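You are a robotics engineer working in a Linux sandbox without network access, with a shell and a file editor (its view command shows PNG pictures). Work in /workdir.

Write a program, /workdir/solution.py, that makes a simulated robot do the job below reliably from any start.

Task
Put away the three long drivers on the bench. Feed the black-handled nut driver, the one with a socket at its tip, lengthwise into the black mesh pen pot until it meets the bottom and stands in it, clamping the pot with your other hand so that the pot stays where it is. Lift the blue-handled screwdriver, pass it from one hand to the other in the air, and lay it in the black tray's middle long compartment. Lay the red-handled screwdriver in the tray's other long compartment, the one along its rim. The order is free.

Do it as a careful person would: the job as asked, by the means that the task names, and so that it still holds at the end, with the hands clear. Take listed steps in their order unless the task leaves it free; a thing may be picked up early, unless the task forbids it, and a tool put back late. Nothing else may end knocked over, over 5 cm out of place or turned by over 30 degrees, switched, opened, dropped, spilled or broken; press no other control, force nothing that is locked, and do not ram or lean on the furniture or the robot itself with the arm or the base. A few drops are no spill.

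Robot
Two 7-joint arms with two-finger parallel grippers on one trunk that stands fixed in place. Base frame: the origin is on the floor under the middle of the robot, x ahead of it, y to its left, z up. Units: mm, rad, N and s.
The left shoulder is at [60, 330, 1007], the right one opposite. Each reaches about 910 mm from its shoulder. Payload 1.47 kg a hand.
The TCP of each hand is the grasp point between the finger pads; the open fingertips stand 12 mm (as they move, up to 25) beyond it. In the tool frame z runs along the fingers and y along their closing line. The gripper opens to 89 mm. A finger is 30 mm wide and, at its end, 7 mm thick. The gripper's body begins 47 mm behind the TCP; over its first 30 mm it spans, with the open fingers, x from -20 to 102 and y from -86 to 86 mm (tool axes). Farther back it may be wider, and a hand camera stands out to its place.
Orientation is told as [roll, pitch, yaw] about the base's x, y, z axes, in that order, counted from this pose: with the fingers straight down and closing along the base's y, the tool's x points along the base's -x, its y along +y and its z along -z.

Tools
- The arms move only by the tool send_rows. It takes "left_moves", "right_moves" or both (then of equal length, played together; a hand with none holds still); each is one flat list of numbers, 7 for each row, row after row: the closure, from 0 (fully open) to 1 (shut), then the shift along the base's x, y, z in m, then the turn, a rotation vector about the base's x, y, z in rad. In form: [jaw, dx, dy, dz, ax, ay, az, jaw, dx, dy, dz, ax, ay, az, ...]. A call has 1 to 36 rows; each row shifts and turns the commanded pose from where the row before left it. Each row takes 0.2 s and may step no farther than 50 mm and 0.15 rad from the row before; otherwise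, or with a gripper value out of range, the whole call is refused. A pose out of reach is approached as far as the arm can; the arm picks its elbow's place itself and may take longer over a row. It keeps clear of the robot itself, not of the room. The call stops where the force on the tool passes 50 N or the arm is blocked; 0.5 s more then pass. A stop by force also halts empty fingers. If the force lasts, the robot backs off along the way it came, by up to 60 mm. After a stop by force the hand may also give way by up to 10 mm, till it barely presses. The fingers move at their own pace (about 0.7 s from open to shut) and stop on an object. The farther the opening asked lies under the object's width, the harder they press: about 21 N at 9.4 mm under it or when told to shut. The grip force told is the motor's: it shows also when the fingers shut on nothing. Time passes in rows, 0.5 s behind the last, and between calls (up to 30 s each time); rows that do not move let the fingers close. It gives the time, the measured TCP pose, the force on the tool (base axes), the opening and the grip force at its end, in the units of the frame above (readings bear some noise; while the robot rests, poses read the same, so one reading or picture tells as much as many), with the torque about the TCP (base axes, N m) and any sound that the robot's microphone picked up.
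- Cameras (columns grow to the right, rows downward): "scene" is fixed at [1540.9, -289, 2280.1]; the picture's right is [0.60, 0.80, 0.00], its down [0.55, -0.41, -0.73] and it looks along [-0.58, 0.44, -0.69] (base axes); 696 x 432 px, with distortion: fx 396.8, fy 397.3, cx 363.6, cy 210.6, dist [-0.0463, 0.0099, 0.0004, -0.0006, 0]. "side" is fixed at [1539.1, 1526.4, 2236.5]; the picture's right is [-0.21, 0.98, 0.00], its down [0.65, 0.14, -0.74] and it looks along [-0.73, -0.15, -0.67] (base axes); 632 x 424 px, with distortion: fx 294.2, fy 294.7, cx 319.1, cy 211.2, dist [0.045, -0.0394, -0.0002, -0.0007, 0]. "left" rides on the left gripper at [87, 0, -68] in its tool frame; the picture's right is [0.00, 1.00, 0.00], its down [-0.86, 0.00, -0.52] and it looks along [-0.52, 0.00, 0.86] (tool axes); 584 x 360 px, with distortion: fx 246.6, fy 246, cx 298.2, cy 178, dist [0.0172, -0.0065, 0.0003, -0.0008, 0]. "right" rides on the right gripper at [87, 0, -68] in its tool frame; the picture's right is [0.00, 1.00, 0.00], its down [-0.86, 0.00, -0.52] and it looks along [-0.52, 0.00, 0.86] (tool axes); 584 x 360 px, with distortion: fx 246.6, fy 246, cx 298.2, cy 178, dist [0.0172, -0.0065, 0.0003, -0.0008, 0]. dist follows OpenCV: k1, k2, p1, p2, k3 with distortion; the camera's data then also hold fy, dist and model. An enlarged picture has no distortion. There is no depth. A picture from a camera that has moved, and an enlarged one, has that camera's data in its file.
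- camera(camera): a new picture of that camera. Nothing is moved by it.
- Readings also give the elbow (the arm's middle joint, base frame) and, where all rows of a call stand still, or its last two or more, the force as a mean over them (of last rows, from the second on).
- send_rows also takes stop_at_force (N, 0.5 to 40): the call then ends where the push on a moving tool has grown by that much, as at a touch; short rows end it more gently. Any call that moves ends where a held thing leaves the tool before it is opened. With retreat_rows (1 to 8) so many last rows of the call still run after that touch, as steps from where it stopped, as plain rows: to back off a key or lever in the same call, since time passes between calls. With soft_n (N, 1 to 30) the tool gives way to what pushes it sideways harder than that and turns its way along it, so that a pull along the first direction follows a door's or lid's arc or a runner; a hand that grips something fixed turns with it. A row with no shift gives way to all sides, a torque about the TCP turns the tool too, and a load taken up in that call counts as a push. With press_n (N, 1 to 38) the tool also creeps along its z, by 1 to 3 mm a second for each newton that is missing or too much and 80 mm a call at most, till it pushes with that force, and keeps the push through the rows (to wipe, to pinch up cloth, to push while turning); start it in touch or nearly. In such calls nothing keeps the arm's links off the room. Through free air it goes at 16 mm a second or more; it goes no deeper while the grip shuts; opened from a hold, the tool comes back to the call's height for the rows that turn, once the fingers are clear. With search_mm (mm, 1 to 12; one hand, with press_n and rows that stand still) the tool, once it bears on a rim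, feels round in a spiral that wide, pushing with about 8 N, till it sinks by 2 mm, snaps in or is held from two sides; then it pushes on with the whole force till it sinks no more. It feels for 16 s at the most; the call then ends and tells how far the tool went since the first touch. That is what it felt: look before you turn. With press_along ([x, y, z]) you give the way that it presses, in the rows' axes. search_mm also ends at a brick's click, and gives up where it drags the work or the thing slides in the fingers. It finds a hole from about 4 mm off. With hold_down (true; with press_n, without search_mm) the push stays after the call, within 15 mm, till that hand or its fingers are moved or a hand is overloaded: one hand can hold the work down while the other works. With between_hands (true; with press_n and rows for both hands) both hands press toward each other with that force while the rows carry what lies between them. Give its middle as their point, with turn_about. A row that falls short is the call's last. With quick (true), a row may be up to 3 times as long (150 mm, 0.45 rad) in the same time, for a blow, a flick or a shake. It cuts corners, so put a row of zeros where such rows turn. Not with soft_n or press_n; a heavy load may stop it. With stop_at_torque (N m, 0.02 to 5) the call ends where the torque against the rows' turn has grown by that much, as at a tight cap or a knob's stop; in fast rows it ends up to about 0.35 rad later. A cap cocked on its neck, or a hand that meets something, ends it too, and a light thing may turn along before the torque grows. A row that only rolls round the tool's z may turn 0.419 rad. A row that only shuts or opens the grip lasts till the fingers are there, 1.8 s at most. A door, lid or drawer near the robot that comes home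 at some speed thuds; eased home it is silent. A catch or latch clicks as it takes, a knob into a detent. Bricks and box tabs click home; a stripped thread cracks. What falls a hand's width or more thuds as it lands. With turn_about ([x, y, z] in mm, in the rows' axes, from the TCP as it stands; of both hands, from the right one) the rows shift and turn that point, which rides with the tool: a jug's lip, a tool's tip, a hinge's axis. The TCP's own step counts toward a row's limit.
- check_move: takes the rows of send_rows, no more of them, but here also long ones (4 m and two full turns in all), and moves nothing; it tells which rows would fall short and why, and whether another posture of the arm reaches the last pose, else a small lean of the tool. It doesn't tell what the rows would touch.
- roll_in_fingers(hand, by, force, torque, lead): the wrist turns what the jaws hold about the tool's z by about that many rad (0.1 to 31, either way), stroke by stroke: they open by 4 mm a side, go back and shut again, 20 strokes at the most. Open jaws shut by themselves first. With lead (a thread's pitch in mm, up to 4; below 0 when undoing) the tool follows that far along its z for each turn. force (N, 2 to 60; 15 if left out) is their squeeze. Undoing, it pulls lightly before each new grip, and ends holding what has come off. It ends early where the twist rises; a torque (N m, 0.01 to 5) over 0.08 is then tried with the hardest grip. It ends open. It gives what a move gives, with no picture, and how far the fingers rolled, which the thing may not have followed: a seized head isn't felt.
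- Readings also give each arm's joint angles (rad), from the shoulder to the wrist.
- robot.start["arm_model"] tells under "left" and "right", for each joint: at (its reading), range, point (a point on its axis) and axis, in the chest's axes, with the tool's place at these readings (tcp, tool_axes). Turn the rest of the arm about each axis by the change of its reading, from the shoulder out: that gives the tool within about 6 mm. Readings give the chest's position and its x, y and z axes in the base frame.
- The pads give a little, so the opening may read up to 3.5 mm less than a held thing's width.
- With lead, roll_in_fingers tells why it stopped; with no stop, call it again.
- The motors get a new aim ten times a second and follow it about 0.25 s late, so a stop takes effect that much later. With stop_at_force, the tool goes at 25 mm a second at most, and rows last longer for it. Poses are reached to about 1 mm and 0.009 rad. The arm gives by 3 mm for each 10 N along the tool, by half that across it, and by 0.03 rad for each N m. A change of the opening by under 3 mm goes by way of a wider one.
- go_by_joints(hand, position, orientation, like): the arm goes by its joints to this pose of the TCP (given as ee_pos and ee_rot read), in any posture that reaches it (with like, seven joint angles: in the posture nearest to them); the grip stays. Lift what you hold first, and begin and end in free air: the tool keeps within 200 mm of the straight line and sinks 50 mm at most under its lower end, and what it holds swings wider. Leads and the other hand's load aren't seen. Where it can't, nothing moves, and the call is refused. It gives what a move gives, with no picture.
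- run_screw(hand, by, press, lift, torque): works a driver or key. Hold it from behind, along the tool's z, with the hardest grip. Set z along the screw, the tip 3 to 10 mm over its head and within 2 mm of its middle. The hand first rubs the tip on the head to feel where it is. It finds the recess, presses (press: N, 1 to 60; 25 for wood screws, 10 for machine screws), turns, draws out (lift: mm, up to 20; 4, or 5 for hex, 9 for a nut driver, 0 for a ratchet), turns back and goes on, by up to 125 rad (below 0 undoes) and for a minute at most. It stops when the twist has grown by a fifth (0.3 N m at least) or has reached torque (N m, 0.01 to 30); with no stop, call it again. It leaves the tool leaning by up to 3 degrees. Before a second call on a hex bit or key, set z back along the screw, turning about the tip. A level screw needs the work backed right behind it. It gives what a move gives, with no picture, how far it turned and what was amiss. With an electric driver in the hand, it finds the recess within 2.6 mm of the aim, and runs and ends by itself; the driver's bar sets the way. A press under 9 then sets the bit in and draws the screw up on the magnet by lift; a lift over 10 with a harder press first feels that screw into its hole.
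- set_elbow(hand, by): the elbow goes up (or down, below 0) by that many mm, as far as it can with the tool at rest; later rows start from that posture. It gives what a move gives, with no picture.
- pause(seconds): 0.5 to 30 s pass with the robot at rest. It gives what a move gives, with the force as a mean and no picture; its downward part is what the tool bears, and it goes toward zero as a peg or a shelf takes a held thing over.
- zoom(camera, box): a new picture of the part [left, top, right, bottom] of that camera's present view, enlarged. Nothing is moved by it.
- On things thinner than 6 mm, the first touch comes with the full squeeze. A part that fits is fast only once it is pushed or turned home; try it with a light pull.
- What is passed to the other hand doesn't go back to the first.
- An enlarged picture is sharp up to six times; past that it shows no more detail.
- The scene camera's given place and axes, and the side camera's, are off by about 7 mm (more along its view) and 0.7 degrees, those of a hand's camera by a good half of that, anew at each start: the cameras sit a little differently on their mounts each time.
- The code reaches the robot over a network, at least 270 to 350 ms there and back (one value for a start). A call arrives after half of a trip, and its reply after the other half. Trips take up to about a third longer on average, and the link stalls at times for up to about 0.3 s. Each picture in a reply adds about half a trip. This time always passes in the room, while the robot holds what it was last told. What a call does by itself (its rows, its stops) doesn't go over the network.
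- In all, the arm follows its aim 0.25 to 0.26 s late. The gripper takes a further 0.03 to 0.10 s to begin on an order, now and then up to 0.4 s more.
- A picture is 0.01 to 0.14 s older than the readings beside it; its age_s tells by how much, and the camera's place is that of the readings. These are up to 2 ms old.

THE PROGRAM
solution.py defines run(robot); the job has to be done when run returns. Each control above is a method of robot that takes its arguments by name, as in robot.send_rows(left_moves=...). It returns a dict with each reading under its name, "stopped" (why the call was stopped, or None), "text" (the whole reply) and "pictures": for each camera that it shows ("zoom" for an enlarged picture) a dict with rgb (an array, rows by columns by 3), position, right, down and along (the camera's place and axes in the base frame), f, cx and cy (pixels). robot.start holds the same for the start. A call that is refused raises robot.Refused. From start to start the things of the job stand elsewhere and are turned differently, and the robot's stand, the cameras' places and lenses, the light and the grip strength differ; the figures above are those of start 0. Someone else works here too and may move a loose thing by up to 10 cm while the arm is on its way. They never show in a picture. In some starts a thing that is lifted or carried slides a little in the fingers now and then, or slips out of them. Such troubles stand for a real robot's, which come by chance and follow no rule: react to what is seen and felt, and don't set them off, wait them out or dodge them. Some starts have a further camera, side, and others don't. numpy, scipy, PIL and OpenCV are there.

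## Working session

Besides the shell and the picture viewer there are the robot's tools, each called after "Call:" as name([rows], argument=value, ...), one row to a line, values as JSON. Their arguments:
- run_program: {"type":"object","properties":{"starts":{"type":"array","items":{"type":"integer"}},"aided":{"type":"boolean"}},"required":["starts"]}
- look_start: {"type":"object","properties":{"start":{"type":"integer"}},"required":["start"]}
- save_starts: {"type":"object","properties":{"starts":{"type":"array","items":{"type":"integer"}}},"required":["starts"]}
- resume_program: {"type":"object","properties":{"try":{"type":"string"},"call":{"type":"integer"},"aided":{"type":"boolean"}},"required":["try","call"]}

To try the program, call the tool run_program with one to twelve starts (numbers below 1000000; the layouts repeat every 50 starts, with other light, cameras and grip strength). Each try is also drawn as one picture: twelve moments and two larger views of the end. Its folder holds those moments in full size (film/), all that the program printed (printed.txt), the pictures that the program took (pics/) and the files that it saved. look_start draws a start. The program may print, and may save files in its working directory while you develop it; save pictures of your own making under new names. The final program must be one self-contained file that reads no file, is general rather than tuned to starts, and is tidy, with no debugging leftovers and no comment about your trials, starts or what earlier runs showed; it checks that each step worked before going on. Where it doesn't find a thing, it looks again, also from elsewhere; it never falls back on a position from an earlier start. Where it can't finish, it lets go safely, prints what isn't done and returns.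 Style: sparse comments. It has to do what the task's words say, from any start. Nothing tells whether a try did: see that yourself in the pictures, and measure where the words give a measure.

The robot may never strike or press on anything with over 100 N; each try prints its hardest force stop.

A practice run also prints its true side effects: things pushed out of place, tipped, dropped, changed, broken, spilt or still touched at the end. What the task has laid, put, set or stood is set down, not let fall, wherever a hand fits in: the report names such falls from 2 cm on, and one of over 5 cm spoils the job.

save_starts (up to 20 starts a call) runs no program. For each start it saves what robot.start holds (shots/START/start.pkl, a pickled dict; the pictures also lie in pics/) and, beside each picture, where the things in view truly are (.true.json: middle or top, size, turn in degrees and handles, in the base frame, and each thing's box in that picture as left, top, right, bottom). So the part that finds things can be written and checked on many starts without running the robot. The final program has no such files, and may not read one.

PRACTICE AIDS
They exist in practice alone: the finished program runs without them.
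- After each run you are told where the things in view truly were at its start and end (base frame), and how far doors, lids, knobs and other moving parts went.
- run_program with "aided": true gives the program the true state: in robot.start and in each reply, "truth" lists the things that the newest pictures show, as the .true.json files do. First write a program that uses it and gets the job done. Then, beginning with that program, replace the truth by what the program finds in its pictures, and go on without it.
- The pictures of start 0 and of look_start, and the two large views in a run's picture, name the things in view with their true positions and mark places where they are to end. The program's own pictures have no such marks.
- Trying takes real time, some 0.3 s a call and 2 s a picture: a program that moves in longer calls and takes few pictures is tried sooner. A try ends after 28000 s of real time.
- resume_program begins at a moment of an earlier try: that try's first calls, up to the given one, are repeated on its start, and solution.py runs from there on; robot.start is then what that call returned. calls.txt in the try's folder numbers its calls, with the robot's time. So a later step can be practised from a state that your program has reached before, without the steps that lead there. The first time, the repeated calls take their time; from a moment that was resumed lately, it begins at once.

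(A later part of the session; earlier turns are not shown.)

```bash
cd /workdir; cat src/b_vision.py
```

```text
# ---------------------------------------------------------------- pictures

SHADE, RED, BLUE = range(3)


def sample(image, uv):
    """Bilinear look-up at an array of pixel positions."""
    flat = np.clip(uv.reshape(-1, 2), -9, 9999).astype(np.float32)
    padded = np.zeros((len(flat) // 2048 + 1, 2048, 2), np.float32)
    padded.reshape(-1, 2)[:len(flat)] = flat
    out = cv2.remap(image, padded, None, cv2.INTER_LINEAR, borderMode=cv2.BORDER_REPLICATE)
    return out.reshape(-1, *image.shape[2:])[:len(flat)].reshape(uv.shape[:-1] + image.shape[2:])


def find_edges(image, channel, uv, normal, reach):
    """Offset and strength of the best fall in brightness of a channel along each normal."""
    steps = np.arange(-reach - 1.5, reach + 1.51, 0.5)
    rows = np.arange(len(uv))
    beside = normal[:, ::-1] * [0.8, -0.8]
    line = uv[:, None] + normal[:, None] * steps[:, None]
    profile = sum(sample(image, line + k * beside[:, None]) for k in (-1, 0, 1))[rows, :, channel] / 3
    fall = profile[:, :-4] - profile[:, 4:]
    steps = steps[2:-2]
    score = fall * (0.3 + ramp(profile[:, :-4], 0.3, 0.6)) * (1 - 0.5 * (steps / (reach + 1)) ** 2)
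    best = score[:, 1:-1].argmax(1) + 1
    a, b, c = (fall[rows, best + k] for k in (-1, 0, 1))
    return steps[best] + 0.5 * np.clip(0.5 * (a - c) / np.minimum(a - 2 * b + c, -1e-6), -1, 1), b


def robust_step(jacobian, error, weight, scale, prior, prior_error):
    """One Gauss-Newton step with Cauchy weights."""
    step = np.zeros(jacobian.shape[1])
    for _ in range(4):
        w = weight / (1 + ((error + jacobian @ step) / scale) ** 2)
        H = jacobian.T @ (jacobian * w[:, None]) + prior.T @ prior
        step = -np.linalg.solve(H, jacobian.T @ (w * error) + prior.T @ prior_error)
    return step


class HandCamera:
    """Finds how a hand camera really sits on its mount, from the outline of the open fingers."""
    ALONG = unit(np.array([-0.5173, 0.0, 0.8558]))
    MOUNT = Pose([86.6, 0.0, -67.5], np.c_[Y, np.cross(ALONG, Y), ALONG])
    # Finger edges in the tool frame (y from the pad's face): ends, outward direction, points.
    EDGES = (((15.37, 2.5, 10.43), (15.37, 5.5, 10.43), Z, 3),
             ((12.0, 0.29, 11.49), (-12.0, 0.29, 11.49), -Y, 12),
             ((-14.41, -0.06, 9.0), (-14.41, -0.06, -14.0), -Y, 14),
             ((15.89, 6.87, 10.5), (15.89, 6.87, 1.0), Y, 8),
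             ((8.08, 13.67, -6.0), (8.08, 13.76, -22.0), Y, 14))

    def __init__(self, picture):
        self.K = np.array([[picture["f"], 0, picture["cx"]],
                           [0, picture.get("fy", picture["f"]), picture["cy"]], [0, 0, 1]])
        self.maps = cv2.initUndistortRectifyMap(self.K, np.array(picture.get("dist", np.zeros(5)), float), None,
                                                self.K, picture["rgb"].shape[1::-1], cv2.CV_32FC1)
        self.offset, self.brightest = np.zeros(6), None
        rows = [np.r_[(p + Y * FULL_OPEN / 2) * flip, unit(np.subtract(b, a)) * flip, out * flip]
                for flip in ([1, 1, 1], [1, -1, 1]) for a, b, out, n in self.EDGES for p in np.linspace(a, b, n)]
        self.points, self.tangents, self.outwards = np.split(np.array(rows), 3, axis=1)

    def straighten(self, picture):
        return cv2.remap(picture["rgb"], *self.maps, cv2.INTER_CUBIC,
                         borderMode=cv2.BORDER_REPLICATE).astype(np.float32)

    @staticmethod
    def corrected(pose, offset):
        return Pose(pose.apply(offset[:3]), pose.R @ Rotation.from_rotvec(offset[3:] / 1000).as_matrix())

    def project(self, offset, points):
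        h = self.corrected(self.MOUNT, offset).local(points) @ self.K.T
        return h[:, :2] / h[:, 2:]

    def outline(self, offset):
        uv = self.project(offset, self.points)
        normal = unit(self.project(offset, self.points + self.tangents) - uv)[:, ::-1] * [1, -1]
        out = self.project(offset, self.points + self.outwards) - uv
        return uv, normal * np.sign(np.sum(out * normal, 1))[:, None]

    def calibrate(self, picture):
        grey = self.straighten(picture).mean(2)
        first = self.brightest is None
        self.brightest = grey if first else np.maximum(self.brightest, grey)
        shade = 1 - self.brightest / np.percentile(self.brightest, 85)
        normal = self.outline(np.zeros(6))[1]
        grid = np.array(list(product(np.arange(-9, 9.1, 1.5), np.arange(-9, 9.1, 1.5), np.arange(-15, 15.1, 2.5))))
        h = (self.MOUNT.local(self.points) - grid[:, None]) @ self.K.T
        uv, soft = h[..., :2] / h[..., 2:], cv2.GaussianBlur(shade, (0, 0), 1.5)
        inside = sample(soft, uv - 3 * normal)
        score = np.clip(inside - sample(soft, uv + 3 * normal), -0.3, 0.3) + np.minimum(inside - 0.65, 0)
        offset = np.r_[grid[score.sum(1).argmax()], 0, 0, 0]
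        prior = np.diag([1 / 4, 1 / 4, 1 / 7, 1 / 6, 1 / 6, 1 / 6])
        for reach in (5, 3, 2, 2):
            uv, normal = self.outline(offset)
            found, strength = find_edges(np.dstack([shade] * 3), SHADE, uv, normal, reach)
            jacobian = np.array([np.sum((self.project(offset + d, self.points) - uv) * normal, 1)
                                 for d in np.eye(6) * 0.1]).T / 0.1
            weight = ramp(strength, 0.08, 0.28) * (uv[:, 1] < len(shade) - 5) / 0.3 ** 2
            offset = offset + robust_step(jacobian, -found, weight, 0.25 * reach, prior, prior @ offset)
        self.offset = offset


def finger_boxes(width):
    """Corners of boxes that cover the fingers and their links, in the tool frame."""
    tip, half = fingertip(width), width / 2
    spans = (((-16, 16), (half, half + 7.5), (tip - 42, tip)),
             ((-10, 10), (half, half + 14), (tip - 42, tip - 10)),
             ((-15, 15), (half + 2, half + 20), (tip - 58, tip - 38)),
             ((-9, 9), (half + 10, half + 50), (tip - 70, tip - 46)))
    return [np.array(list(product(*span))) * [1, side, 1] for span in spans for side in (1, -1)]


class View:
    """A hand camera's picture with its corrected place, colour maps and the fingers masked out."""

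    def __init__(self, picture, camera, grippers):
        axes = Rotation.from_matrix(np.c_[picture["right"], picture["down"], picture["along"]]).as_matrix()
        self.pose = camera.corrected(Pose(picture["position"], axes), camera.offset)
        self.eye, self.K = self.pose.p, camera.K
        self.rgb = cv2.GaussianBlur(camera.straighten(picture), (0, 0), 0.5)
        grey = self.rgb.mean(2)
        white = np.median(self.rgb[grey >= np.percentile(grey, 75)], axis=0) + 0.5
        r, g, b = np.moveaxis(self.rgb / white, 2, 0)
        self.edges = np.dstack([1 - np.minimum(np.minimum(r, g), b), 1.3 * (r - np.maximum(g, b)), 1.6 * (b - r)])
        self.light = np.maximum(np.maximum(r, g), b)
        self.grey = ramp((self.light - np.minimum(np.minimum(r, g), b)) / (self.light + 0.08), 0.42, 0.24)
        self.colours = np.dstack([ramp(self.light, 0.62, 0.45) * self.grey,
                                  ramp((r - np.maximum(g, b)) / (r + 0.08), 0.2, 0.4),
                                  ramp((b - np.maximum(r, 0.85 * g)) / (b + 0.08), 0.13, 0.3)])
        hidden = np.ones(grey.shape, np.uint8)
        hidden[3:-3, 3:-3] = 0
        for pose, width in grippers:
            for box in finger_boxes(width):
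                corners = pose.apply(box)
                if self.pose.local(corners)[:, 2].min() > 10:
                    cv2.fillConvexPoly(hidden, cv2.convexHull(self.project(corners).round().astype(np.int32)), 1)
        self.clear = 1 - cv2.dilate(hidden, np.ones((5, 5), np.uint8)).astype(np.float32)

    def project(self, points):
        h = (points - self.eye) @ (self.pose.R @ self.K.T)
        return np.where(h[..., 2:] > 5, h[..., :2] / np.maximum(h[..., 2:], 5), -99.0)

    def sees(self, uv):
        return sample(self.clear, uv) > 0.9

    def colours_at(self, points):
        uv = self.project(points)
        return sample(self.colours, uv), self.sees(uv)

    def dark_spots(self, height, step, reach=750):
        """Grid points at this height that look dark."""
        span = np.arange(-reach, reach, step)
        grid = np.stack(np.meshgrid(span + self.eye[0], span + self.eye[1], [height]), -1).reshape(-1, 3)
        grid = grid[(grid[:, 0] > 180) & (np.linalg.norm(grid - self.eye, axis=1) < 2.3 * (self.eye[2] - height))]
        colours, seen = self.colours_at(grid)
        return grid[seen & (colours[:, SHADE] > 0.3)]


# ---------------------------------------------------------------- things

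class Thing:
    """A shape that is fitted to pictures. Its methods take a batch of states, one per row."""

    def support(self, states, view, margin):
        """How well a picture bears the states out, from 0 to 1."""
        points, _, outward, channel, valid = self.outline(states, view.eye)
        inner, outer = view.project(points - margin * outward), view.project(points + margin * outward)
        seen = valid & view.sees(inner) & view.sees(outer)
        fall = (sample(view.edges, inner) - sample(view.edges, outer))[:, np.arange(len(channel)), channel]
        return mean_where(ramp(fall, 0.03, 0.25), seen) * ramp(mean_where(seen, valid), 0.1, self.SEEN)

    def measure(self, state, view, reach):
        points, tangent, outward, channel, valid = (a[0] if a.ndim > 1 else a
                                                    for a in self.outline(state[None], view.eye))
        uv = view.project(points)
        normal = unit(view.project(points + tangent) - uv)[:, ::-1] * [1, -1]
        normal *= np.sign(np.sum((view.project(points + outward) - uv) * normal, 1))[:, None]
        found, strength = find_edges(view.edges, channel, uv, normal, reach)
        seen = valid & view.sees(uv) & view.sees(uv + normal * found[:, None])
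        return uv, normal, found, ramp(strength, 0.03, 0.15) * seen, seen

    def refine(self, state, views, prior, around=None, start=5.0):
        """Moves a state onto the edges seen; prior @ (state - around) is kept small."""
        around = state if around is None else around
        for mm in (start, start * 0.7, start * 0.5, 2.0, 1.5, 1.5):
            parts = []
            for view in views:
                reach = max(2.0, round(mm * view.K[0, 0] / np.linalg.norm(state[:3] - view.eye)))
                uv, normal, found, weight, _ = self.measure(state, view, reach)
                moved = view.project(self.outline(state + np.diag(self.NUDGE), view.eye)[0])
                jacobian = (np.sum((moved - uv) * normal, 2) / np.array(self.NUDGE)[:, None]).T
                weight = weight * (np.abs(moved - uv).max((0, 2)) < 3)
                parts.append((jacobian, -found, weight, np.full(len(uv), 0.35 * reach)))
            jacobian, error, weight, scale = (np.concatenate(p) for p in zip(*parts))
            free = self.freedoms(state)
            step = robust_step(jacobian @ free, error, weight, scale, prior @ free, prior @ (state - around))
            state = self.tidy(state + free @ step)
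        return state

    def quality(self, state, view):
        """The share of the visible outline that lies on an edge, if the colours agree too."""
        limit = 0.9 + 0.7 * view.K[0, 0] / np.linalg.norm(state[:3] - view.eye)
        uv, normal, found, weight, seen = self.measure(state, view, round(2 * limit))
        _, _, _, channel, valid = self.outline(state[None], view.eye)
        if channel.any():
            seen &= (channel != SHADE) | (sample(view.colours, uv + 3 * limit * normal)[:, SHADE] < 0.6)
        share = mean_where(ramp(weight, 0.1, 0.6) * (np.abs(found) < limit), seen)
        return float(share * ramp(mean_where(seen, valid[0]), 0.1, self.SEEN) * self.likeness(state[None], view)[0])

    def best_fit(self, guesses, view, prior, margin, keep=5, around=None):
        """Refines the most promising of many guesses; returns the best state and its quality."""
        score = np.zeros(len(guesses))
        for first in range(0, len(guesses), 5000):
            likeness = self.likeness(guesses[first:first + 5000], view)
            likely = np.flatnonzero(likeness > 0.3)
            if len(likely):
                score[first + likely] = likeness[likely] * self.support(guesses[first + likely], view, margin)
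        fits = []
        while len(fits) < keep and score.max(initial=0) > 0.1:
            guess = guesses[score.argmax()]
            score[np.linalg.norm((guesses - guess) / self.NUDGE, axis=1) < self.APART] = 0
            state = self.refine(guess, [view], prior, around, margin + 2)
            fits.append((state, self.belief(state, view)))
        return max(fits, key=lambda fit: fit[1], default=(None, 0.0))

    def belief(self, state, view):
        return self.quality(state, view)

    def in_view(self, state, view):
        points, _, _, _, valid = self.outline(state[None], view.eye)
        return mean_where(view.sees(view.project(points)), valid)[0] > 0.7 and np.linalg.norm(state[:3] - view.eye) < 600

    def apart(self, state, other):
        """The difference between two states, as a length."""
        return np.linalg.norm((state - other) / self.NUDGE) * self.NUDGE[0]

    def freedoms(self, state):
        return np.eye(len(state))

    def tidy(self, state):
        return state


class Driver(Thing):
    """State: the middle of the handle and the direction to the tip. s runs from the handle's end."""
    MIDDLE = 52.0
    PROFILE = np.array([(0, 2.0), (1, 6.5), (3, 12.2), (6, 15.1), (10, 16.0), (15, 16.2), (30, 16.3), (50, 16.1),
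                        (58, 15.7), (66, 14.8), (74, 13.2), (80, 11.7), (86, 11.7), (92, 12.3), (96, 12.8),
                        (99, 12.2), (101.5, 10.7), (104, 4.0)])
    STATIONS = np.r_[1.5, 3, 5, 7, 10, 13, np.arange(20, 76, 5), 84, 88, 92, 95, 98, 100]
    NUDGE, APART, SEEN = (0.1, 0.1, 0.1, 0.002, 0.002, 0.002), 150, 0.45
    PRIOR, LOOSE = np.diag([0.02, 0.02, 2.0, 1, 1, 150]), np.diag([0.02, 0.02, 0.08, 1, 1, 5])
    STANDING = np.diag([0.05, 0.05, 0.5, 8, 8, 8])

    def __init__(self, name, colour, length, handle, bands, rest):
        """bands: where the black grip begins and ends; rest: the height of the middle and the sag when it lies."""
        self.name, self.colour, self.length, self.handle, self.bands = name, colour, length, handle, bands
        self.height, self.sag = rest[0], np.radians(rest[1])

    def radius(self, s):
        return np.interp(s * (self.PROFILE[-1, 0] / self.handle), *self.PROFILE.T)

    def girth(self, s):
        """The greatest width under fingers that grip at s."""
        return 2 * self.radius(s + np.linspace(-15, 15, 7)).max()

    def lying(self, foot, way, sag=0.0):
        """The state when it rests on a level surface, or sags by so many degrees more."""
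        sag = self.sag + np.radians(sag)
        return np.concatenate([foot + self.height * Z, way * np.cos(sag) - Z * np.sin(sag)], -1)

    def point(self, state, s):
        return state[:3] + np.multiply.outer(np.subtract(s, self.MIDDLE), state[3:])

    def spheres(self, state):
        s = np.r_[np.linspace(15, 93, 8), np.linspace(110, self.length - 5, 12)]
        return np.c_[self.point(state, s), np.where(s < self.handle, self.radius(s), 6.0)]

    def freedoms(self, state):
        return null_space([np.r_[0, 0, 0, state[3:]]])

    def tidy(self, state):
        return np.r_[state[:3], unit(state[3:])]

    def frame(self, states, eye):
        middle, axis = states[:, None, :3], unit(states[:, None, 3:])
        front = across(eye - middle, axis)
        return middle - self.MIDDLE * axis, axis, front, np.cross(axis, front)

    def outline(self, states, eye):
        end, axis, front, side = self.frame(states, eye)
        s, sign = np.tile(self.STATIONS, 2)[:, None], np.repeat([1, -1], len(self.STATIONS))[:, None]
        r, slope = self.radius(s), self.radius(s + 0.5) - self.radius(s - 0.5)
        along, off = (np.sum((eye - end) * v, -1, keepdims=True) for v in (axis, front))
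        cos = (r - slope * (s - along)) / np.maximum(off, 1)
        valid = np.abs(cos[..., 0]) < 0.9
        cos = np.clip(cos, -0.9, 0.9)
        radial = cos * front + sign * np.sqrt(1 - cos ** 2) * side
        points, outward = end + s * axis + r * radial, unit(radial - slope * axis)
        tangent = np.cross(outward, unit(eye - points))
        painted = (s[:, 0] < self.bands[0]) | (s[:, 0] > self.bands[1])
        parts = [(points, tangent, outward, np.where(painted, self.colour, SHADE), valid)]
        if self.colour != SHADE:
            angle = np.radians(np.arange(-50, 51, 20))[:, None]
            radial = np.cos(angle) * front + np.sin(angle) * side
            for s, way in zip(self.bands, (1, -1)):
                points = end + s * axis + self.radius(s) * radial
                parts.append((points, np.cross(axis, radial), way * axis + 0 * radial, np.full(6, self.colour),
                              np.sum(unit(eye - points) * radial, -1) > 0.15))
        return [np.concatenate(p, axis=min(p[0].ndim - 1, 1)) for p in zip(*parts)]

    def likeness(self, states, view):
        end, axis, front, side = self.frame(states, view.eye)

        def patch(stations, lean, channel):
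            s, lean = (a.reshape(-1, 1) for a in np.meshgrid(stations, lean))
            radial = lean * side + np.sqrt(1 - lean ** 2) * front
            points = end + s * axis + self.radius(s) * radial
            normal = unit(radial - (self.radius(s + 0.5) - self.radius(s - 0.5)) * axis)
            colours, seen = view.colours_at(points)
            return mean_where(colours[..., channel], seen & (np.sum(normal * unit(view.eye - points), -1) > 0.25), np.nan)

        grip = ramp(np.nan_to_num(patch([24, 38, 52, 68], [-0.65, 0.65], SHADE)), 0.3, 0.8)
        if self.colour == SHADE:
            ends = [patch(s, [-0.5, 0.5], SHADE) for s in ([9, 14], [86, 96])]
        else:
            ends = [patch(s, [-0.65, 0.65], self.colour) for s in ([5, 10], [86, 96])]
        unseen = np.isnan(ends)
        ends = np.where(unseen, 0.9, ramp(np.nan_to_num(ends), 0.15, 0.6))
        return grip * ends.min(0) * ~unseen.all(0)

    def belief(self, state, view):
        """The handle's quality, lowered if no shaft sticks out of it or if it lies among clutter."""
        end, axis, _, side = (v[0] for v in self.frame(state[None], view.eye))
        s = np.linspace(self.handle + 8, self.length - 30, 16)[:, None]
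        uv = view.project(end + s * axis + np.linspace(-9, 9, 25)[:, None, None] * side)
        seen = view.sees(uv).all(0)
        shaft = 0.6
        if seen.sum() >= 3:
            profile = np.median(np.log(sample(view.light, uv[:, seen]) + 0.05), axis=1)
            shaft = ramp(np.ptp(profile - np.linspace(profile[0], profile[-1], len(profile))), 0.04, 0.16)
        s = np.linspace(-12, self.length, 30)[:, None]
        uv = view.project(end + s * axis + np.array([-1, 1])[:, None, None] * (self.radius(s) + 11) * side)
        light, seen = np.log(sample(view.light, uv) + 0.05).ravel(), view.sees(uv).ravel()
        even = np.abs(light - np.median(light[seen] if seen.any() else light)) < 0.3
        dark = sample(view.colours, uv)[..., SHADE].ravel() * (self.colour != SHADE)
        plain = ramp(mean_where(np.maximum(even * sample(view.grey, uv).ravel(), dark), seen), 0.5, 0.85)
        return self.quality(state, view) * (0.5 + 0.5 * shaft) * (0.65 + 0.35 * plain)

    def find(self, view, floor, near=None, sag=None):
        spots = view.dark_spots(floor + self.height, 4)
        if near is not None:
            spots = spots[np.linalg.norm(spots[:, :2] - near[:2], axis=1) < 140]
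        ways = heading(np.radians(np.arange(0, 360, 6.0)))
        ahead, behind = (view.colours_at(spots[:, None] + d * ways) for d in (39, -43))
        good = ((ahead[0][..., self.colour] > 0.3) & ahead[1]) | ((behind[0][..., self.colour] > 0.3) & behind[1])
        if self.colour == SHADE:
            flanks = [view.colours_at(spots[:, None] + d * np.cross(Z, ways))[0][..., SHADE] for d in (30, -30)]
            good &= np.minimum(*flanks) < 0.5
        spot, way = np.nonzero(good)
        guesses = self.lying(spots[spot] - self.height * Z, ways[way], sag or 0.0)
        return self.best_fit(guesses, view, self.PRIOR if sag is None else self.LOOSE, 3.5, keep=8)

    def find_standing(self, view, pot):
        span, reach = np.arange(-100, 101, 3.5), self.length - self.MIDDLE
        ring = heading(np.radians(np.arange(0, 360, 60.0)))
        tips = pot + Pot.FLOOR * Z + np.r_[[0 * Z], 14 * ring, 28 * ring]
        ups = np.array([(x, y, np.sqrt(reach ** 2 - x * x - y * y)) for x, y in product(span, span) if np.hypot(x, y) < 100])
        tips, ups = np.repeat(tips, len(ups), 0), np.tile(ups, (len(tips), 1))
        through = np.linalg.norm((tips + ups * Pot.HEIGHT / ups[:, 2:] - pot)[:, :2], axis=1) < Pot.INNER
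        return self.best_fit(np.c_[tips + ups, -ups / reach][through], view, self.STANDING, 3.5)


class Pot(Thing):
    """State: the middle of its foot."""
    name = "pen pot"
    RADIUS, INNER, HEIGHT, FLOOR = 40.3, 37.0, 98.0, 2.0
    NUDGE, APART, SEEN = (0.1, 0.1, 0.1), 150, 0.6
    PRIOR, LOOSE = np.diag([0.02, 0.02, 1.0]), np.diag([0.02, 0.02, 0.05])
    height = 0.0

    def distance(self, state, points):
        out, up = np.linalg.norm(points[:, :2] - state[:2], axis=1) - self.RADIUS, points[:, 2] - state[2] - self.HEIGHT
        return np.hypot(np.maximum(out, 0), np.maximum(up, 0)) + np.minimum(np.maximum(out, up), 0)

    def outline(self, states, eye):
        foot = states[:, None]
        front = across(eye - foot + 1e-3, Z)
        off = np.sum((eye - foot) * front, -1, keepdims=True)
        edge = np.arccos(self.RADIUS / np.maximum(off, self.RADIUS))
        rim, base, wall = np.linspace(0, 1, 30)[:, None], np.linspace(-1, 1, 14)[:, None], np.ones((8, 1))
        angle = np.concatenate([edge + rim * 2 * (np.pi - edge), base * edge, wall * edge, -wall * edge], 1)
        height = np.r_[[self.HEIGHT - 1.5] * 30, [1.0] * 14, np.tile(np.linspace(12, 86, 8), 2)][:, None]
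        radius = np.r_[[self.RADIUS] * 44, [self.RADIUS - 1] * 16][:, None]
        radial = np.cos(angle) * front + np.sin(angle) * np.cross(Z, front)
        tangent = np.cross(Z, radial)
        tangent[:, 44:] = Z
        valid = (np.arange(60) < 30) | (off[..., 0] > 1.3 * self.RADIUS)
        return foot + radius * radial + height * Z, tangent, radial, np.full(60, SHADE), valid

    def likeness(self, states, view):
        ring = heading(np.radians(np.arange(0, 360, 20.0)))
        score = 1.0
        for points, low, high in ((22 * ring + self.FLOOR * Z, 0.25, 0.45), (38 * ring + 95 * Z, 0.3, 0.5)):
            uv = view.project(states[:, None] + points)
            score = score * ramp(mean_where(sample(view.edges, uv)[..., SHADE], view.sees(uv)), low, high)
            score = score * ramp(sample(view.colours, uv)[..., 1:].max(-1).mean(-1), 0.5, 0.2)
        return score

    def find(self, view, floor, near=None):
        span = np.arange(-140, 141, 2.5)
        spots = (view.dark_spots(floor, 3) if near is None else
                 np.stack(np.meshgrid(span + near[0], span + near[1], [floor]), -1).reshape(-1, 3))
        return self.best_fit(spots, view, self.PRIOR, 2.5)


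class Tray(Thing):
    """State: the middle of its foot and its turn. The long compartments lie on its +y side."""
    name = "tray"
    HALF, RIM, FLOOR = np.array([150.0, 120.0]), 33.0, 4.0
    MIDDLE_LANE, RIM_LANE = 4.0, 78.0
    # Boxes as middle and half size: outer walls, long dividers, short dividers.
    WALLS = np.array([(145, 0, 17.5, 5, 120, 17.5), (-145, 0, 17.5, 5, 120, 17.5),
                      (0, 116, 17.5, 150, 4, 17.5), (0, -116, 17.5, 150, 4, 17.5), (0, 43, 15, 140, 1.5, 15),
                      (0, -35, 15, 140, 1.5, 15), (47, -75, 15, 1.5, 40, 15), (-47, -75, 15, 1.5, 40, 15)])
    NUDGE, APART, SEEN = (0.1, 0.1, 0.1, 0.001), 250, 0.45
    PRIOR, LOOSE = np.diag([0.02, 0.02, 1.5, 1]), np.diag([0.02, 0.02, 0.05, 1])
    height = 0.0

    def pose(self, state):
        return Pose(state[:3], turn(Z, np.degrees(state[3])))

    def distance(self, state, points):
        """From the walls and dividers."""
        out = np.abs(self.pose(state).local(points)[:, None] - self.WALLS[:, :3]) - self.WALLS[:, 3:]
        return (np.linalg.norm(np.maximum(out, 0), axis=2) + np.minimum(out.max(2), 0)).min(1)

    def place(self, states, points):
        along = heading(states[:, 3])[:, None]
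        return points[:, :1] * along + points[:, 1:2] * np.cross(Z, along) + points[:, 2:] * Z

    def outline(self, states, eye):
        rows = [(sign * normal, t * tangent, tangent) for normal, tangent, half in ((X, Y, 102), (Y, X, 132))
                for sign in (1, -1) for t in np.linspace(-half, half, half // 5)]
        normal, shift, tangent = (np.array(a) for a in zip(*rows))
        points = states[:, None, :3] + self.place(states, normal * np.r_[self.HALF, 0] + shift + self.RIM * Z)
        outward = self.place(states, normal)
        sight = eye - points
        valid = np.sum(sight * outward, -1) < 0.3 * sight[..., 2]
        return points, self.place(states, tangent), outward, np.full(len(rows), SHADE), valid

    def likeness(self, states, view):
        grid = np.array(list(product(np.linspace(-130, 130, 5), np.linspace(-100, 100, 5), [self.RIM])))
        uv = view.project(states[:, None, :3] + self.place(states, grid))
        seen = view.sees(uv)
        dark = ramp(sample(view.edges, uv)[..., SHADE], 0.3, 0.5)
        return ramp(mean_where(dark, seen), 0.6, 0.85) * (seen.sum(1) >= 6)

    def profiles(self, state, view):
        """For each divider in view, the tray's axis that crosses it and the brightness along that, mm by mm."""
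        for x, y, _, half_x, half_y, _ in self.WALLS[4:]:
            axis = int(half_x > half_y)
            line = [x, y, 30] + np.linspace(-0.8, 0.8, 20)[:, None] * max(half_x, half_y) * (Y, X)[axis]
            uv = view.project(self.pose(state).apply(line + np.arange(-15, 16)[:, None, None] * (X, Y)[axis]))
            seen = view.sees(uv).all(0)
            if seen.sum() > 4:
                yield axis, np.median(np.log(sample(view.light, uv[:, seen]) + 0.05), axis=1)

    def dividers(self, state, view):
        """How plainly the dividers show where this state has them."""
        contrasts = np.array([np.ptp(profile[9:-9]) for _, profile in self.profiles(state, view)])
        return ramp(contrasts, 0.08, 0.3).sum() / max(len(contrasts), 3)

    def align(self, state, view):
        """Shifts a state onto the light top edges of the dividers, which show even from close by."""
        ridges = np.zeros((2, 23))
        for axis, profile in self.profiles(state, view):
            ridges[axis] += np.maximum(profile[4:-4] - np.maximum(profile[:-8], profile[8:]), 0)
        if ridges.max(1).min() < 0.11:
            raise Lost(self)
        shift = ridges.argmax(1) - 11
        return np.r_[self.pose(state).apply(np.r_[shift - np.clip(shift, -2, 2), 0]), state[3]]

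    def turns(self, state):
        return state, state + [0, 0, 0, np.pi]

    def belief(self, state, view):
        return self.quality(state, view) * ramp(max(self.dividers(s, view) for s in self.turns(state)), 0.1, 0.6)

    def find(self, view, floor, near=None):
        spots = view.dark_spots(floor + self.RIM, 10) - self.RIM * Z
        turns = np.radians(np.arange(-90, 90, 5.0))
        if near is not None:
            span = np.arange(-120, 121, 10.0)
            spots = np.stack(np.meshgrid(span + near[0], span + near[1], [floor]), -1).reshape(-1, 3)
            turns = near[3] + np.radians(np.arange(-30, 31, 5.0))
        guesses = np.c_[np.repeat(spots, len(turns), 0), np.tile(turns, len(spots))]
        state, quality = self.best_fit(guesses, view, self.PRIOR, 9, keep=6)
        if state is not None and near is None:
            state = max(self.turns(state), key=lambda s: self.dividers(s, view))
        return state, quality


NUT = Driver("nut driver", SHADE, 229.0, 104.0, (15.6, 80.0), (15.2, 2.3))
FLAT = Driver("blue screwdriver", BLUE, 213.0, 104.0, (15.6, 80.2), (15.1, 2.7))
CROSS = Driver("red screwdriver", RED, 203.0, 102.0, (16.5, 77.6), (14.2, 3.3))
DRIVERS = (FLAT, CROSS, NUT)
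POT, TRAY = Pot(), Tray()
```

```bash
cd /workdir; cat src/c_arms.py src/d_space.py
```

```text
# ---------------------------------------------------------------- arms

def hand_spheres(width):
    """Spheres (x, y, z, radius) that stand for the gripper, its camera and the wrist, in the tool frame."""
    tip, half = fingertip(width), width / 2
    joint = np.array([half + 9, tip - 46])
    knuckle = np.array([39 + 0.385 * width, -45 - 25 * (width / FULL_OPEN) ** 2.5])
    finger = ([(x, half + 3.4, tip - 3.4, 3.4) for x in (-12, -4, 4, 12)]
              + [(x, half + r, tip - z, r) for x, r in ((-11, 4), (0, 7.3), (11, 4)) for z in (17, 25, 33)]
              + [(-7, *joint, 9), (7, *joint, 9), (0, *(joint + knuckle) / 2, 12), (0, *knuckle, 14),
                 (0, 36, -72, 22), (0, 14, -72, 26), (0, 20, -105, 32), (0, 12, -140, 38)])
    rest = [(0, 0, -180, 42), (0, 0, -215, 45), (88, 0, -81, 21), (62, 0, -102, 15), (-40, 0, -100, 24)]
    return np.r_[finger, np.array(finger) * [1, -1, 1, 1], rest]


def placed(spheres, p, R):
    """The spheres at one or many poses."""
    middles = spheres[:, :3] @ np.swapaxes(R, -1, -2) + p[..., None, :]
    return np.concatenate([middles, np.broadcast_to(spheres[:, 3:], middles.shape[:-1] + (1,))], -1)


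def stacked(poses):
    return np.array([pose.p for pose in poses]), np.array([pose.R for pose in poses])


def pointing(z, x):
    """The tool's axes with the fingers along z and the camera on the side of x."""
    z = unit(z)
    x = across(x, z)
    return np.c_[x, np.cross(z, x), z]


class Arm:
    """Kinematics for batches of joint angles."""
    EASY = np.array([0.0, 0.3, 0.0, 1.2, 0.0, 1.0, 0.0])
    PULL = np.array([0.12, 0.12, 0.4, 0.12, 0.12, 0.12, 0.04])
    SEEDS = np.array([[0, 0.3, 0, 1.2, 0, 1, roll] for roll in (-2, 0, 2)]
                     + [[0, 0.4, 0, 1.8, 1.5, 1.2, roll] for roll in (-2, 0, 2)])

    def __init__(self, start, hand):
        model, chest = start["arm_model"][hand], Pose(start["chest position"], np.transpose(start["chest axes"]))
        self.zero, (self.low, self.high) = np.array(model["at"]), np.transpose(model["range"])
        self.points, self.axes = chest.apply(np.array(model["point"])), unit(np.array(model["axis"]) @ chest.R.T)
        self.tcp = chest.apply(np.array(model["tcp"]))
        self.tool = Rotation.from_matrix(chest.R @ np.transpose(model["tool_axes"])).as_matrix()
        self.cross = np.array([np.cross(np.eye(3), axis) for axis in self.axes])

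    def forward(self, q):
        R, shift, points, axes = np.eye(3)[None], np.zeros((len(q), 3)), [], []
        for angle, point, axis, K in zip((q - self.zero).T[..., None, None], self.points, self.axes, self.cross):
            points.append(R @ point + shift)
            R = R @ (np.eye(3) + np.sin(angle) * K + (1 - np.cos(angle)) * (K @ K))
            axes.append(R @ axis)
            shift = points[-1] - R @ point
        return R @ self.tcp + shift, R @ self.tool, np.stack(points, 1), np.stack(axes, 1)

    def solve(self, p, R, q, rounds=36):
        """Joint angles near q for the poses, and what each posture costs (infinite if it falls short)."""
        for left in range(rounds, -1, -1):
            tcp, tool, points, axes = self.forward(q)
            error = np.c_[(p - tcp) / 300, Rotation.from_matrix(R @ tool.swapaxes(1, 2)).as_rotvec()]
            if not left:
                return q, np.where(np.abs(error).max(1) < 0.004, self.strain(q), np.inf)
            J = np.concatenate([np.cross(axes, tcp[:, None] - points) / 300, axes], 2).swapaxes(1, 2)
            drift = self.PULL * (self.EASY - q) + np.clip(q, self.low + 0.5, self.high - 0.5) - q
            drift = drift[..., None] * (left > 6)
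            gains = np.linalg.solve(J @ J.swapaxes(1, 2) + 1e-3 * np.eye(6), error[..., None] - J @ drift)
            step = (J.swapaxes(1, 2) @ gains + drift)[..., 0]
            step *= 0.4 / np.maximum(np.abs(step).max(1, keepdims=True), 0.4)
            q = np.clip(q + step, self.low + 0.05, self.high - 0.05)

    def strain(self, q):
        """Grows near a joint's stop, with the arm stretched, the wrist straight or the elbow swung out."""
        room = np.minimum(q - self.low, self.high - q)
        return (3 * (ramp(room, 0.45, 0) ** 2).sum(1) + 3 * ramp(q[:, 3], 2.2, 2.75) ** 2
                + 3 * ramp(q[:, 5], 0.5, 0) + 0.5 * q[:, 2] ** 2 + 2 * ramp(np.abs(q[:, 0]), 1.2, 2.0))

    def spheres(self, q, tool_spheres):
        """Spheres on the links from the elbow on, and those that ride on the tool."""
        tcp, tool, points, _ = self.forward(q)
        elbow, wrist = points[:, 3:4], points[:, 5:6]
        links = elbow + np.linspace(0, 1, 7)[:, None] * (wrist - elbow)
        radii = np.broadcast_to(np.linspace(70, 55, 7)[:, None], (len(q), 7, 1))
        return np.concatenate([np.concatenate([links, radii], 2), placed(tool_spheres, tcp, tool)], 1)


class Rig:
    """The robot: its readings, plain moves and pictures. watch is called after each move."""

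    def __init__(self, robot, watch):
        self.robot, self.now, self.watch = robot, robot.start, watch
        self.arms = {hand: Arm(robot.start, hand) for hand in HANDS}
        self.jaw = {hand: max(0.0, 1 - self.width(hand) / FULL_OPEN) for hand in HANDS}
        self.cameras = {}

    def tool(self, hand):
        return Pose(self.now[hand + "_ee_pos"],
                    Rotation.from_euler("xyz", self.now[hand + "_ee_rot"]).as_matrix() @ FINGERS_DOWN)

    def joints(self, hand):
        return np.array(self.now[hand + "_joint angles"])

    def width(self, hand):
        return self.now[hand + "_width"]

    def call(self, control, **arguments):
        try:
            self.now = getattr(self.robot, control)(**arguments)
        except self.robot.Refused as refusal:
            raise Refused(f"{control} was refused: {refusal}") from None
        self.watch()
        return self.now["stopped"]

    def rows(self, hand, steps, **options):
        """Plays steps (shift in mm, turn in rad); returns why they were stopped, if they were."""
        rows = np.c_[np.full(len(steps), self.jaw[hand]), np.array(steps) / [1000, 1000, 1000, 1, 1, 1]]
        return self.call("send_rows", **{hand + "_moves": rows.ravel().tolist()}, **options)

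    def way_to(self, hand, goal):
        tool = self.tool(hand)
        return np.r_[goal.p - tool.p, Rotation.from_matrix(goal.R @ tool.R.T).as_rotvec()]

    def line(self, hand, goal, step=22.0):
        """Moves straight to a pose through free air, easing in and out."""
        way = self.way_to(hand, goal)
        count = int(np.clip(2 + 1.6 * max(np.linalg.norm(way[:3]) / step, np.linalg.norm(way[3:]) / 0.1), 2, 35))
        shares = np.r_[np.diff(-0.5 * np.cos(np.linspace(0, np.pi, count + 1))), 0]
        stopped = self.rows(hand, shares[:, None] * way)
        if stopped or np.linalg.norm(self.way_to(hand, goal)[:3]) > 8:
            raise Failed(f"the {hand} hand did not get there ({stopped})")

    def feel(self, hand, goal, force, slow=0.0):
        """Moves towards a pose, creeping over the last stretch; tells whether the hand or its load touched something."""
        way = self.way_to(hand, goal)
        length = np.linalg.norm(way[:3])
        slow, creeping = min(slow, 0.9 * length), int(np.ceil(slow / 1.5))
        quick = int(np.clip(1 + (length - slow) / 5, 1, 35 - creeping))
        shares = [(1 - slow / length) / quick] * quick + [slow / length / max(creeping, 1)] * creeping + [0]
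        return bool(self.rows(hand, np.outer(shares, way), stop_at_force=force))

    def grip(self, hand, opening):
        self.jaw[hand] = float(np.clip(1 - opening / FULL_OPEN, 0, 1))
        self.rows(hand, np.zeros((4, 6)))
        return self.width(hand)

    def weight(self, hand):
        self.rows(hand, np.zeros((5, 6)))
        return -self.now[hand + "_mean force"][2]

    def swing(self, hand, q):
        tcp, tool = self.arms[hand].forward(q[None])[:2]
        orientation = Rotation.from_matrix(tool[0] @ FINGERS_DOWN).as_euler("xyz")
        try:
            stopped = self.call("go_by_joints", hand=hand, position=tcp[0].tolist(), orientation=orientation.tolist(),
                                like=q.tolist())
        except Refused:
            stopped = self.trace(hand, q)
        if stopped or np.linalg.norm(self.tool(hand).p - tcp[0]) > 15:
            raise Failed(f"the {hand} arm did not get there")

    def trace(self, hand, q):
        """Follows by rows the tool's way of a move by the joints."""
        here = self.joints(hand)
        for count in (12, 22, 35, 70, 140):
            shares = 0.5 - 0.5 * np.cos(np.linspace(0, np.pi, count + 1))[:, None]
            tcp, tool = self.arms[hand].forward(here + shares * (q - here))[:2]
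            steps = np.c_[np.diff(tcp, axis=0), Rotation.from_matrix(tool[1:] @ tool[:-1].swapaxes(1, 2)).as_rotvec()]
            if np.linalg.norm(steps.reshape(-1, 2, 3), axis=2).max(0) @ [1 / 45, 1 / 0.14] < 1:
                break
        for first in range(0, count, 35):
            if stopped := self.rows(hand, steps[first:first + 35]):
                return stopped
        return None

    def view(self, hand, picture=None, calibrate=False):
        picture = picture or self.robot.camera(camera=hand)["pictures"][hand]
        if hand not in self.cameras:
            self.cameras[hand] = HandCamera(picture)
        if calibrate and self.width(hand) > FULL_OPEN - 0.6:
            self.cameras[hand].calibrate(picture)
        return View(picture, self.cameras[hand], [(self.tool(h), self.width(h)) for h in HANDS])


# ---------------------------------------------------------------- the workplace

class Workplace:
    """Knows where things are, finds them again and brings the hands past them."""
    SURE, LIKELY = 0.66, 0.42
    OVER_BENCH, PAST_THINGS = 75.0, 35.0
    LOOKOUTS = ((490, 230), (490, -230), (450, 0), (420, 500), (680, 250), (680, -150), (400, -480), (300, 150))

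    def __init__(self, robot):
        self.rig = Rig(robot, self.watch_loads)
        self.bench = BENCH_GUESS
        self.places, self.hints, self.loads = {}, {}, {}

    def holder(self, thing):
        return next((hand for hand, load in self.loads.items() if load[0] is thing), None)

    def watch_loads(self):
        for hand, (driver, _) in list(self.loads.items()):
            if self.rig.width(hand) < 1.2:
                del self.loads[hand]
                self.hints[driver] = self.rig.tool(hand).p[:2]
                raise Slipped(f"the {driver.name} has slipped out of the {hand} hand")

    # ---- distances

    def outfit(self, hand, width=None):
        """The spheres that ride on a tool."""
        spheres = hand_spheres(self.rig.width(hand) if width is None else width)
        if hand in self.loads:
            driver, state = self.loads[hand]
            spheres = np.r_[spheres, driver.spheres(state)]
        return spheres

    def gaps(self, spheres, hand=None, without=()):
        """For each set of spheres, its distance from the things and, for a hand, from the other arm."""
        points, radius = spheres[..., :3].reshape(-1, 3), spheres[..., 3]
        nearest, balls = np.full(len(points), 1e3), []
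        for thing, state in self.places.items():
            if thing in without:
                continue
            if thing in DRIVERS:
                balls.append(thing.spheres(state))
            else:
                nearest = np.minimum(nearest, thing.distance(state, points))
        if hand:
            other = OTHER[hand]
            balls.append(self.rig.arms[other].spheres(self.rig.joints(other)[None], self.outfit(other))[0])
        for group in balls:
            nearest = np.minimum(nearest, (cdist(points, group[:, :3]) - group[:, 3]).min(1))
        return (nearest.reshape(radius.shape) - radius).min(-1)

    def headroom(self, hand, q):
        """By how much postures keep the distances that are wanted on the way."""
        spheres = self.rig.arms[hand].spheres(q, self.outfit(hand))
        return np.minimum(self.gaps(spheres, hand) - self.PAST_THINGS,
                          (spheres[..., 2] - spheres[..., 3]).min(1) - self.bench - self.OVER_BENCH)

    # ---- postures and ways

    def postures(self, hand, poses, *further):
        """The best posture for each pose and its cost, if the arm can go on from it through the further poses."""
        arm, here = self.rig.arms[hand], self.rig.joints(hand)
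        count, seeds = len(poses), len(arm.SEEDS)
        p, R = (np.repeat(a, seeds, 0) for a in stacked(poses))
        q, cost = arm.solve(p, R, np.tile(arm.SEEDS, (count, 1)))
        cost += 0.08 * np.abs(q - here).sum(1)
        best = cost.reshape(count, seeds).argmin(1) + seeds * np.arange(count)
        first, cost = q[best], cost[best]
        q = first
        for poses in further:
            q, more = arm.solve(*stacked(poses), q, rounds=14)
            links = arm.spheres(q, np.zeros((0, 4)))
            low = (links[..., 2] - links[..., 3]).min(1) - self.bench
            cost = cost + more + np.where(np.minimum(self.gaps(links), low - 25) > 10, 0, np.inf)
        return first, cost

    def travel(self, hand, goal):
        """Takes the arm to a posture, over things if the direct way is not clear."""
        arm, start = self.rig.arms[hand], self.rig.joints(hand)
        if np.abs(goal - start).max() < 0.02:
            return
        wanted = min(0.0, self.headroom(hand, np.array([start, goal])).min()) - 6
        shares = np.linspace(0, 1, 24)[:, None]
        marks = np.array([start, (start + goal) / 2, goal])
        tcp, tool = arm.forward(marks)[:2]
        routes = [[goal]]
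        for rise, side in product((70, 140, 220, 300), (0, 120)):
            raised, cost = arm.solve(tcp + [0, side * SIDE[hand], rise], tool, marks, rounds=20)
            routes += [[*raised[use], goal] for use in ([1], [0], [2], [0, 2], [0, 1, 2])
                       if np.isfinite(cost[use]).all()]
        for route in routes:
            path = np.concatenate([a + shares * (b - a) for a, b in zip([start] + route, route)])
            if self.headroom(hand, path).min() > wanted:
                for q in route:
                    self.rig.swing(hand, q)
                return
        raise Failed(f"there is no clear way for the {hand} arm")

    def go_to_one(self, hand, poses, costs=0.0):
        q, cost = self.postures(hand, poses)
        cost = cost + costs + np.where(self.headroom(hand, q) > -10, 0, np.inf)
        if not np.isfinite(cost.min()):
            raise Failed(f"the {hand} hand can't get there")
        self.travel(hand, q[cost.argmin()])

    def park(self, hand):
        """Takes a hand out of the other's way; one with a load stays low over the bench."""
        spot = [560, 400, 170] if hand in self.loads else [380, 520, 300]
        spot = np.multiply(spot, [1, SIDE[hand], 1]) + self.bench * Z
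        if np.linalg.norm(self.rig.tool(hand).p - spot) > 20:
            sides = (X, Y, -X, -Y) if hand in self.loads else (X,)
            self.go_to_one(hand, [Pose(spot, pointing(-Z, side)) for side in sides])

    def look_at(self, hand, point, distance=430.0, sights=(-Z,)):
        """Takes a picture of a point, with the camera looking along one of the sights."""
        mount, poses, costs = HandCamera.MOUNT, [], []
        for (rank, sight), side, farther in product(enumerate(sights), range(0, 360, 45), (1.0, 1.2)):
            R = pointing(sight, turn(Z, side) @ X) @ turn(Y, 17)
            poses.append(Pose(point - distance * farther * unit(sight) - R @ mount.p, R))
            costs.append(rank + farther + abs(np.sin(np.radians(side))))
        self.go_to_one(hand, poses, np.array(costs))
        return self.rig.view(hand, calibrate=True)

    # ---- finding things

    def floor_at(self, point):
        in_tray = TRAY in self.places and (np.abs(TRAY.pose(self.places[TRAY]).local(point)[:2]) < TRAY.HALF).all()
        return self.bench + TRAY.FLOOR * in_tray

    def fit(self, thing, state, views):
        """Refines a state and tells how well each view agrees. A driver lies flat unless it plainly does not."""
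        if thing in DRIVERS:
            free = thing.refine(state, views, thing.LOOSE, start=7.0)
            middle, eye, floor = free[:3], views[-1].eye, self.floor_at(free[:3])
            middle = eye + (middle - eye) * (floor + thing.height - eye[2]) / min(middle[2] - eye[2], -1)
            flat = thing.lying(np.r_[middle[:2], floor], across(free[3:], Z))
            sunk = (thing.spheres(free) @ [0, 0, 1, -1]).min() < floor - 6
            fits = [free] * (not sunk) + [thing.refine(flat, views, thing.PRIOR)]
        else:
            fits = [thing.refine(np.r_[state[:2], self.bench, state[3:]], views, thing.PRIOR, start=7.0)]
        beliefs = np.array([[thing.belief(fit, view) for view in views] for fit in fits])
        best = -1 if beliefs[-1].mean() > beliefs[0].mean() - 0.08 else 0
        return fits[best], beliefs[best]

    def showing(self, thing, state, views):
        """The views that show a thing near this state."""
        return [view for view in views
                if thing.belief(thing.refine(state, [view], thing.PRIOR, start=9.0), view) > self.LIKELY]

    def candidates(self, thing, view, near=None):
        """Where a view may show a thing, the likelier ways of resting first."""
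        if thing not in DRIVERS:
            yield thing.find(view, self.bench, near)
            return
        yield thing.find(view, self.bench if near is None else self.floor_at(near[:3]), near)
        if POT in self.places and (near is None or near[2] > self.bench + 60):
            yield thing.find_standing(view, self.places[POT])
        for rise, sag in ((30, 0), (14, 14), (14, -10)):
            yield thing.find(view, self.bench + rise, near, sag)

    def identify(self, thing, views, ways=1):
        """Notes the place on which the views agree best, if they agree well enough."""
        best, score = None, 0.0
        for view in views[::-1]:
            for state, belief in islice(self.candidates(thing, view), ways):
                if belief < 0.3:
                    continue
                others = self.showing(thing, state, [v for v in views if v is not view])
                state, beliefs = self.fit(thing, state, others + [view])
                total = max(beliefs.max() * 1.4, beliefs[beliefs > self.LIKELY].sum())
                if total > score:
                    best, score = state, total
                if score > 1.5:
                    break
            if score > 1.5:
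                break
        if score > 1.0:
            self.places[thing] = best
        return score > 1.0

    def forget(self, thing):
        if thing in self.places:
            self.hints[thing] = self.places.pop(thing)[:2]

    def search(self, thing):
        """Looks round the bench, nearest to where it was last, until the thing is found."""
        spots, views = np.array(self.LOOKOUTS, float), []
        if thing in self.hints:
            spots = np.r_[spots, np.clip(self.hints[thing], [350, -500], [650, 500]) + [[0, 0], [60, 90]]]
            spots = spots[np.argsort(np.linalg.norm(spots - self.hints[thing], axis=1))]
        for spot in spots:
            hand = min(HANDS, key=lambda h: 1000 * (h in self.loads) - SIDE[h] * np.clip(spot[1], -400, 400))
            try:
                self.park(OTHER[hand])
                self.rig.grip(hand, 0 if hand in self.loads else FULL_OPEN)
                views.append(self.look_at(hand, np.r_[spot, self.bench]))
            except Failed:
                continue
            self.refresh(views[-1])
            if self.identify(thing, views[-2:], ways=1 if len(views) < 2 else 5):
                return
        raise NoWay(f"the {thing.name} was not found")

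    def locate(self, *things):
        for thing in things:
            if thing not in self.places and not self.holder(thing):
                self.search(thing)

    def follow(self, thing, views, least=LIKELY):
        """Brings a thing's place up to date from the last view; tells how far off it was."""
        old = self.places[thing]
        state, (belief,) = self.fit(thing, old, views[-1:])
        for other, other_belief in self.candidates(thing, views[-1], old) if belief < self.SURE else ():
            if other_belief > belief + 0.1:
                state, (belief,) = self.fit(thing, other, views[-1:])
            if belief >= self.SURE:
                break
        if belief < least:
            raise Lost(thing)
        if len(views) > 1 and thing.apart(state, old) < 8:
            state = self.fit(thing, state, views)[0]
        self.places[thing] = state
        return thing.apart(state, old)

    def refresh(self, view, without=()):
        """Looks after the things that this view should show; tells whether one has moved."""
        moved = False
        for thing, state in list(self.places.items()):
            if thing not in without and thing.in_view(state, view) and thing.belief(state, view) < 0.3:
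                with suppress(Lost):
                    moved |= self.follow(thing, [view], self.SURE) > 8
        return moved

    def survey(self):
        start = self.rig.robot.start["pictures"]
        views = [self.rig.view(hand, start.get(hand), calibrate=True) for hand in HANDS]
        for hand, (x, y) in zip(HANDS, self.LOOKOUTS):
            with suppress(Failed):
                views.append(self.look_at(hand, np.array([x, y, self.bench])))
        for thing in (TRAY, POT, *DRIVERS):
            self.identify(thing, views)
        heights = [thing.refine(state, showing, thing.LOOSE)[2] - thing.height for thing, state in self.places.items()
                   if len(showing := self.showing(thing, state, views)) > 1]
        if len(heights) > 2:
            self.bench = float(np.median(heights))
```

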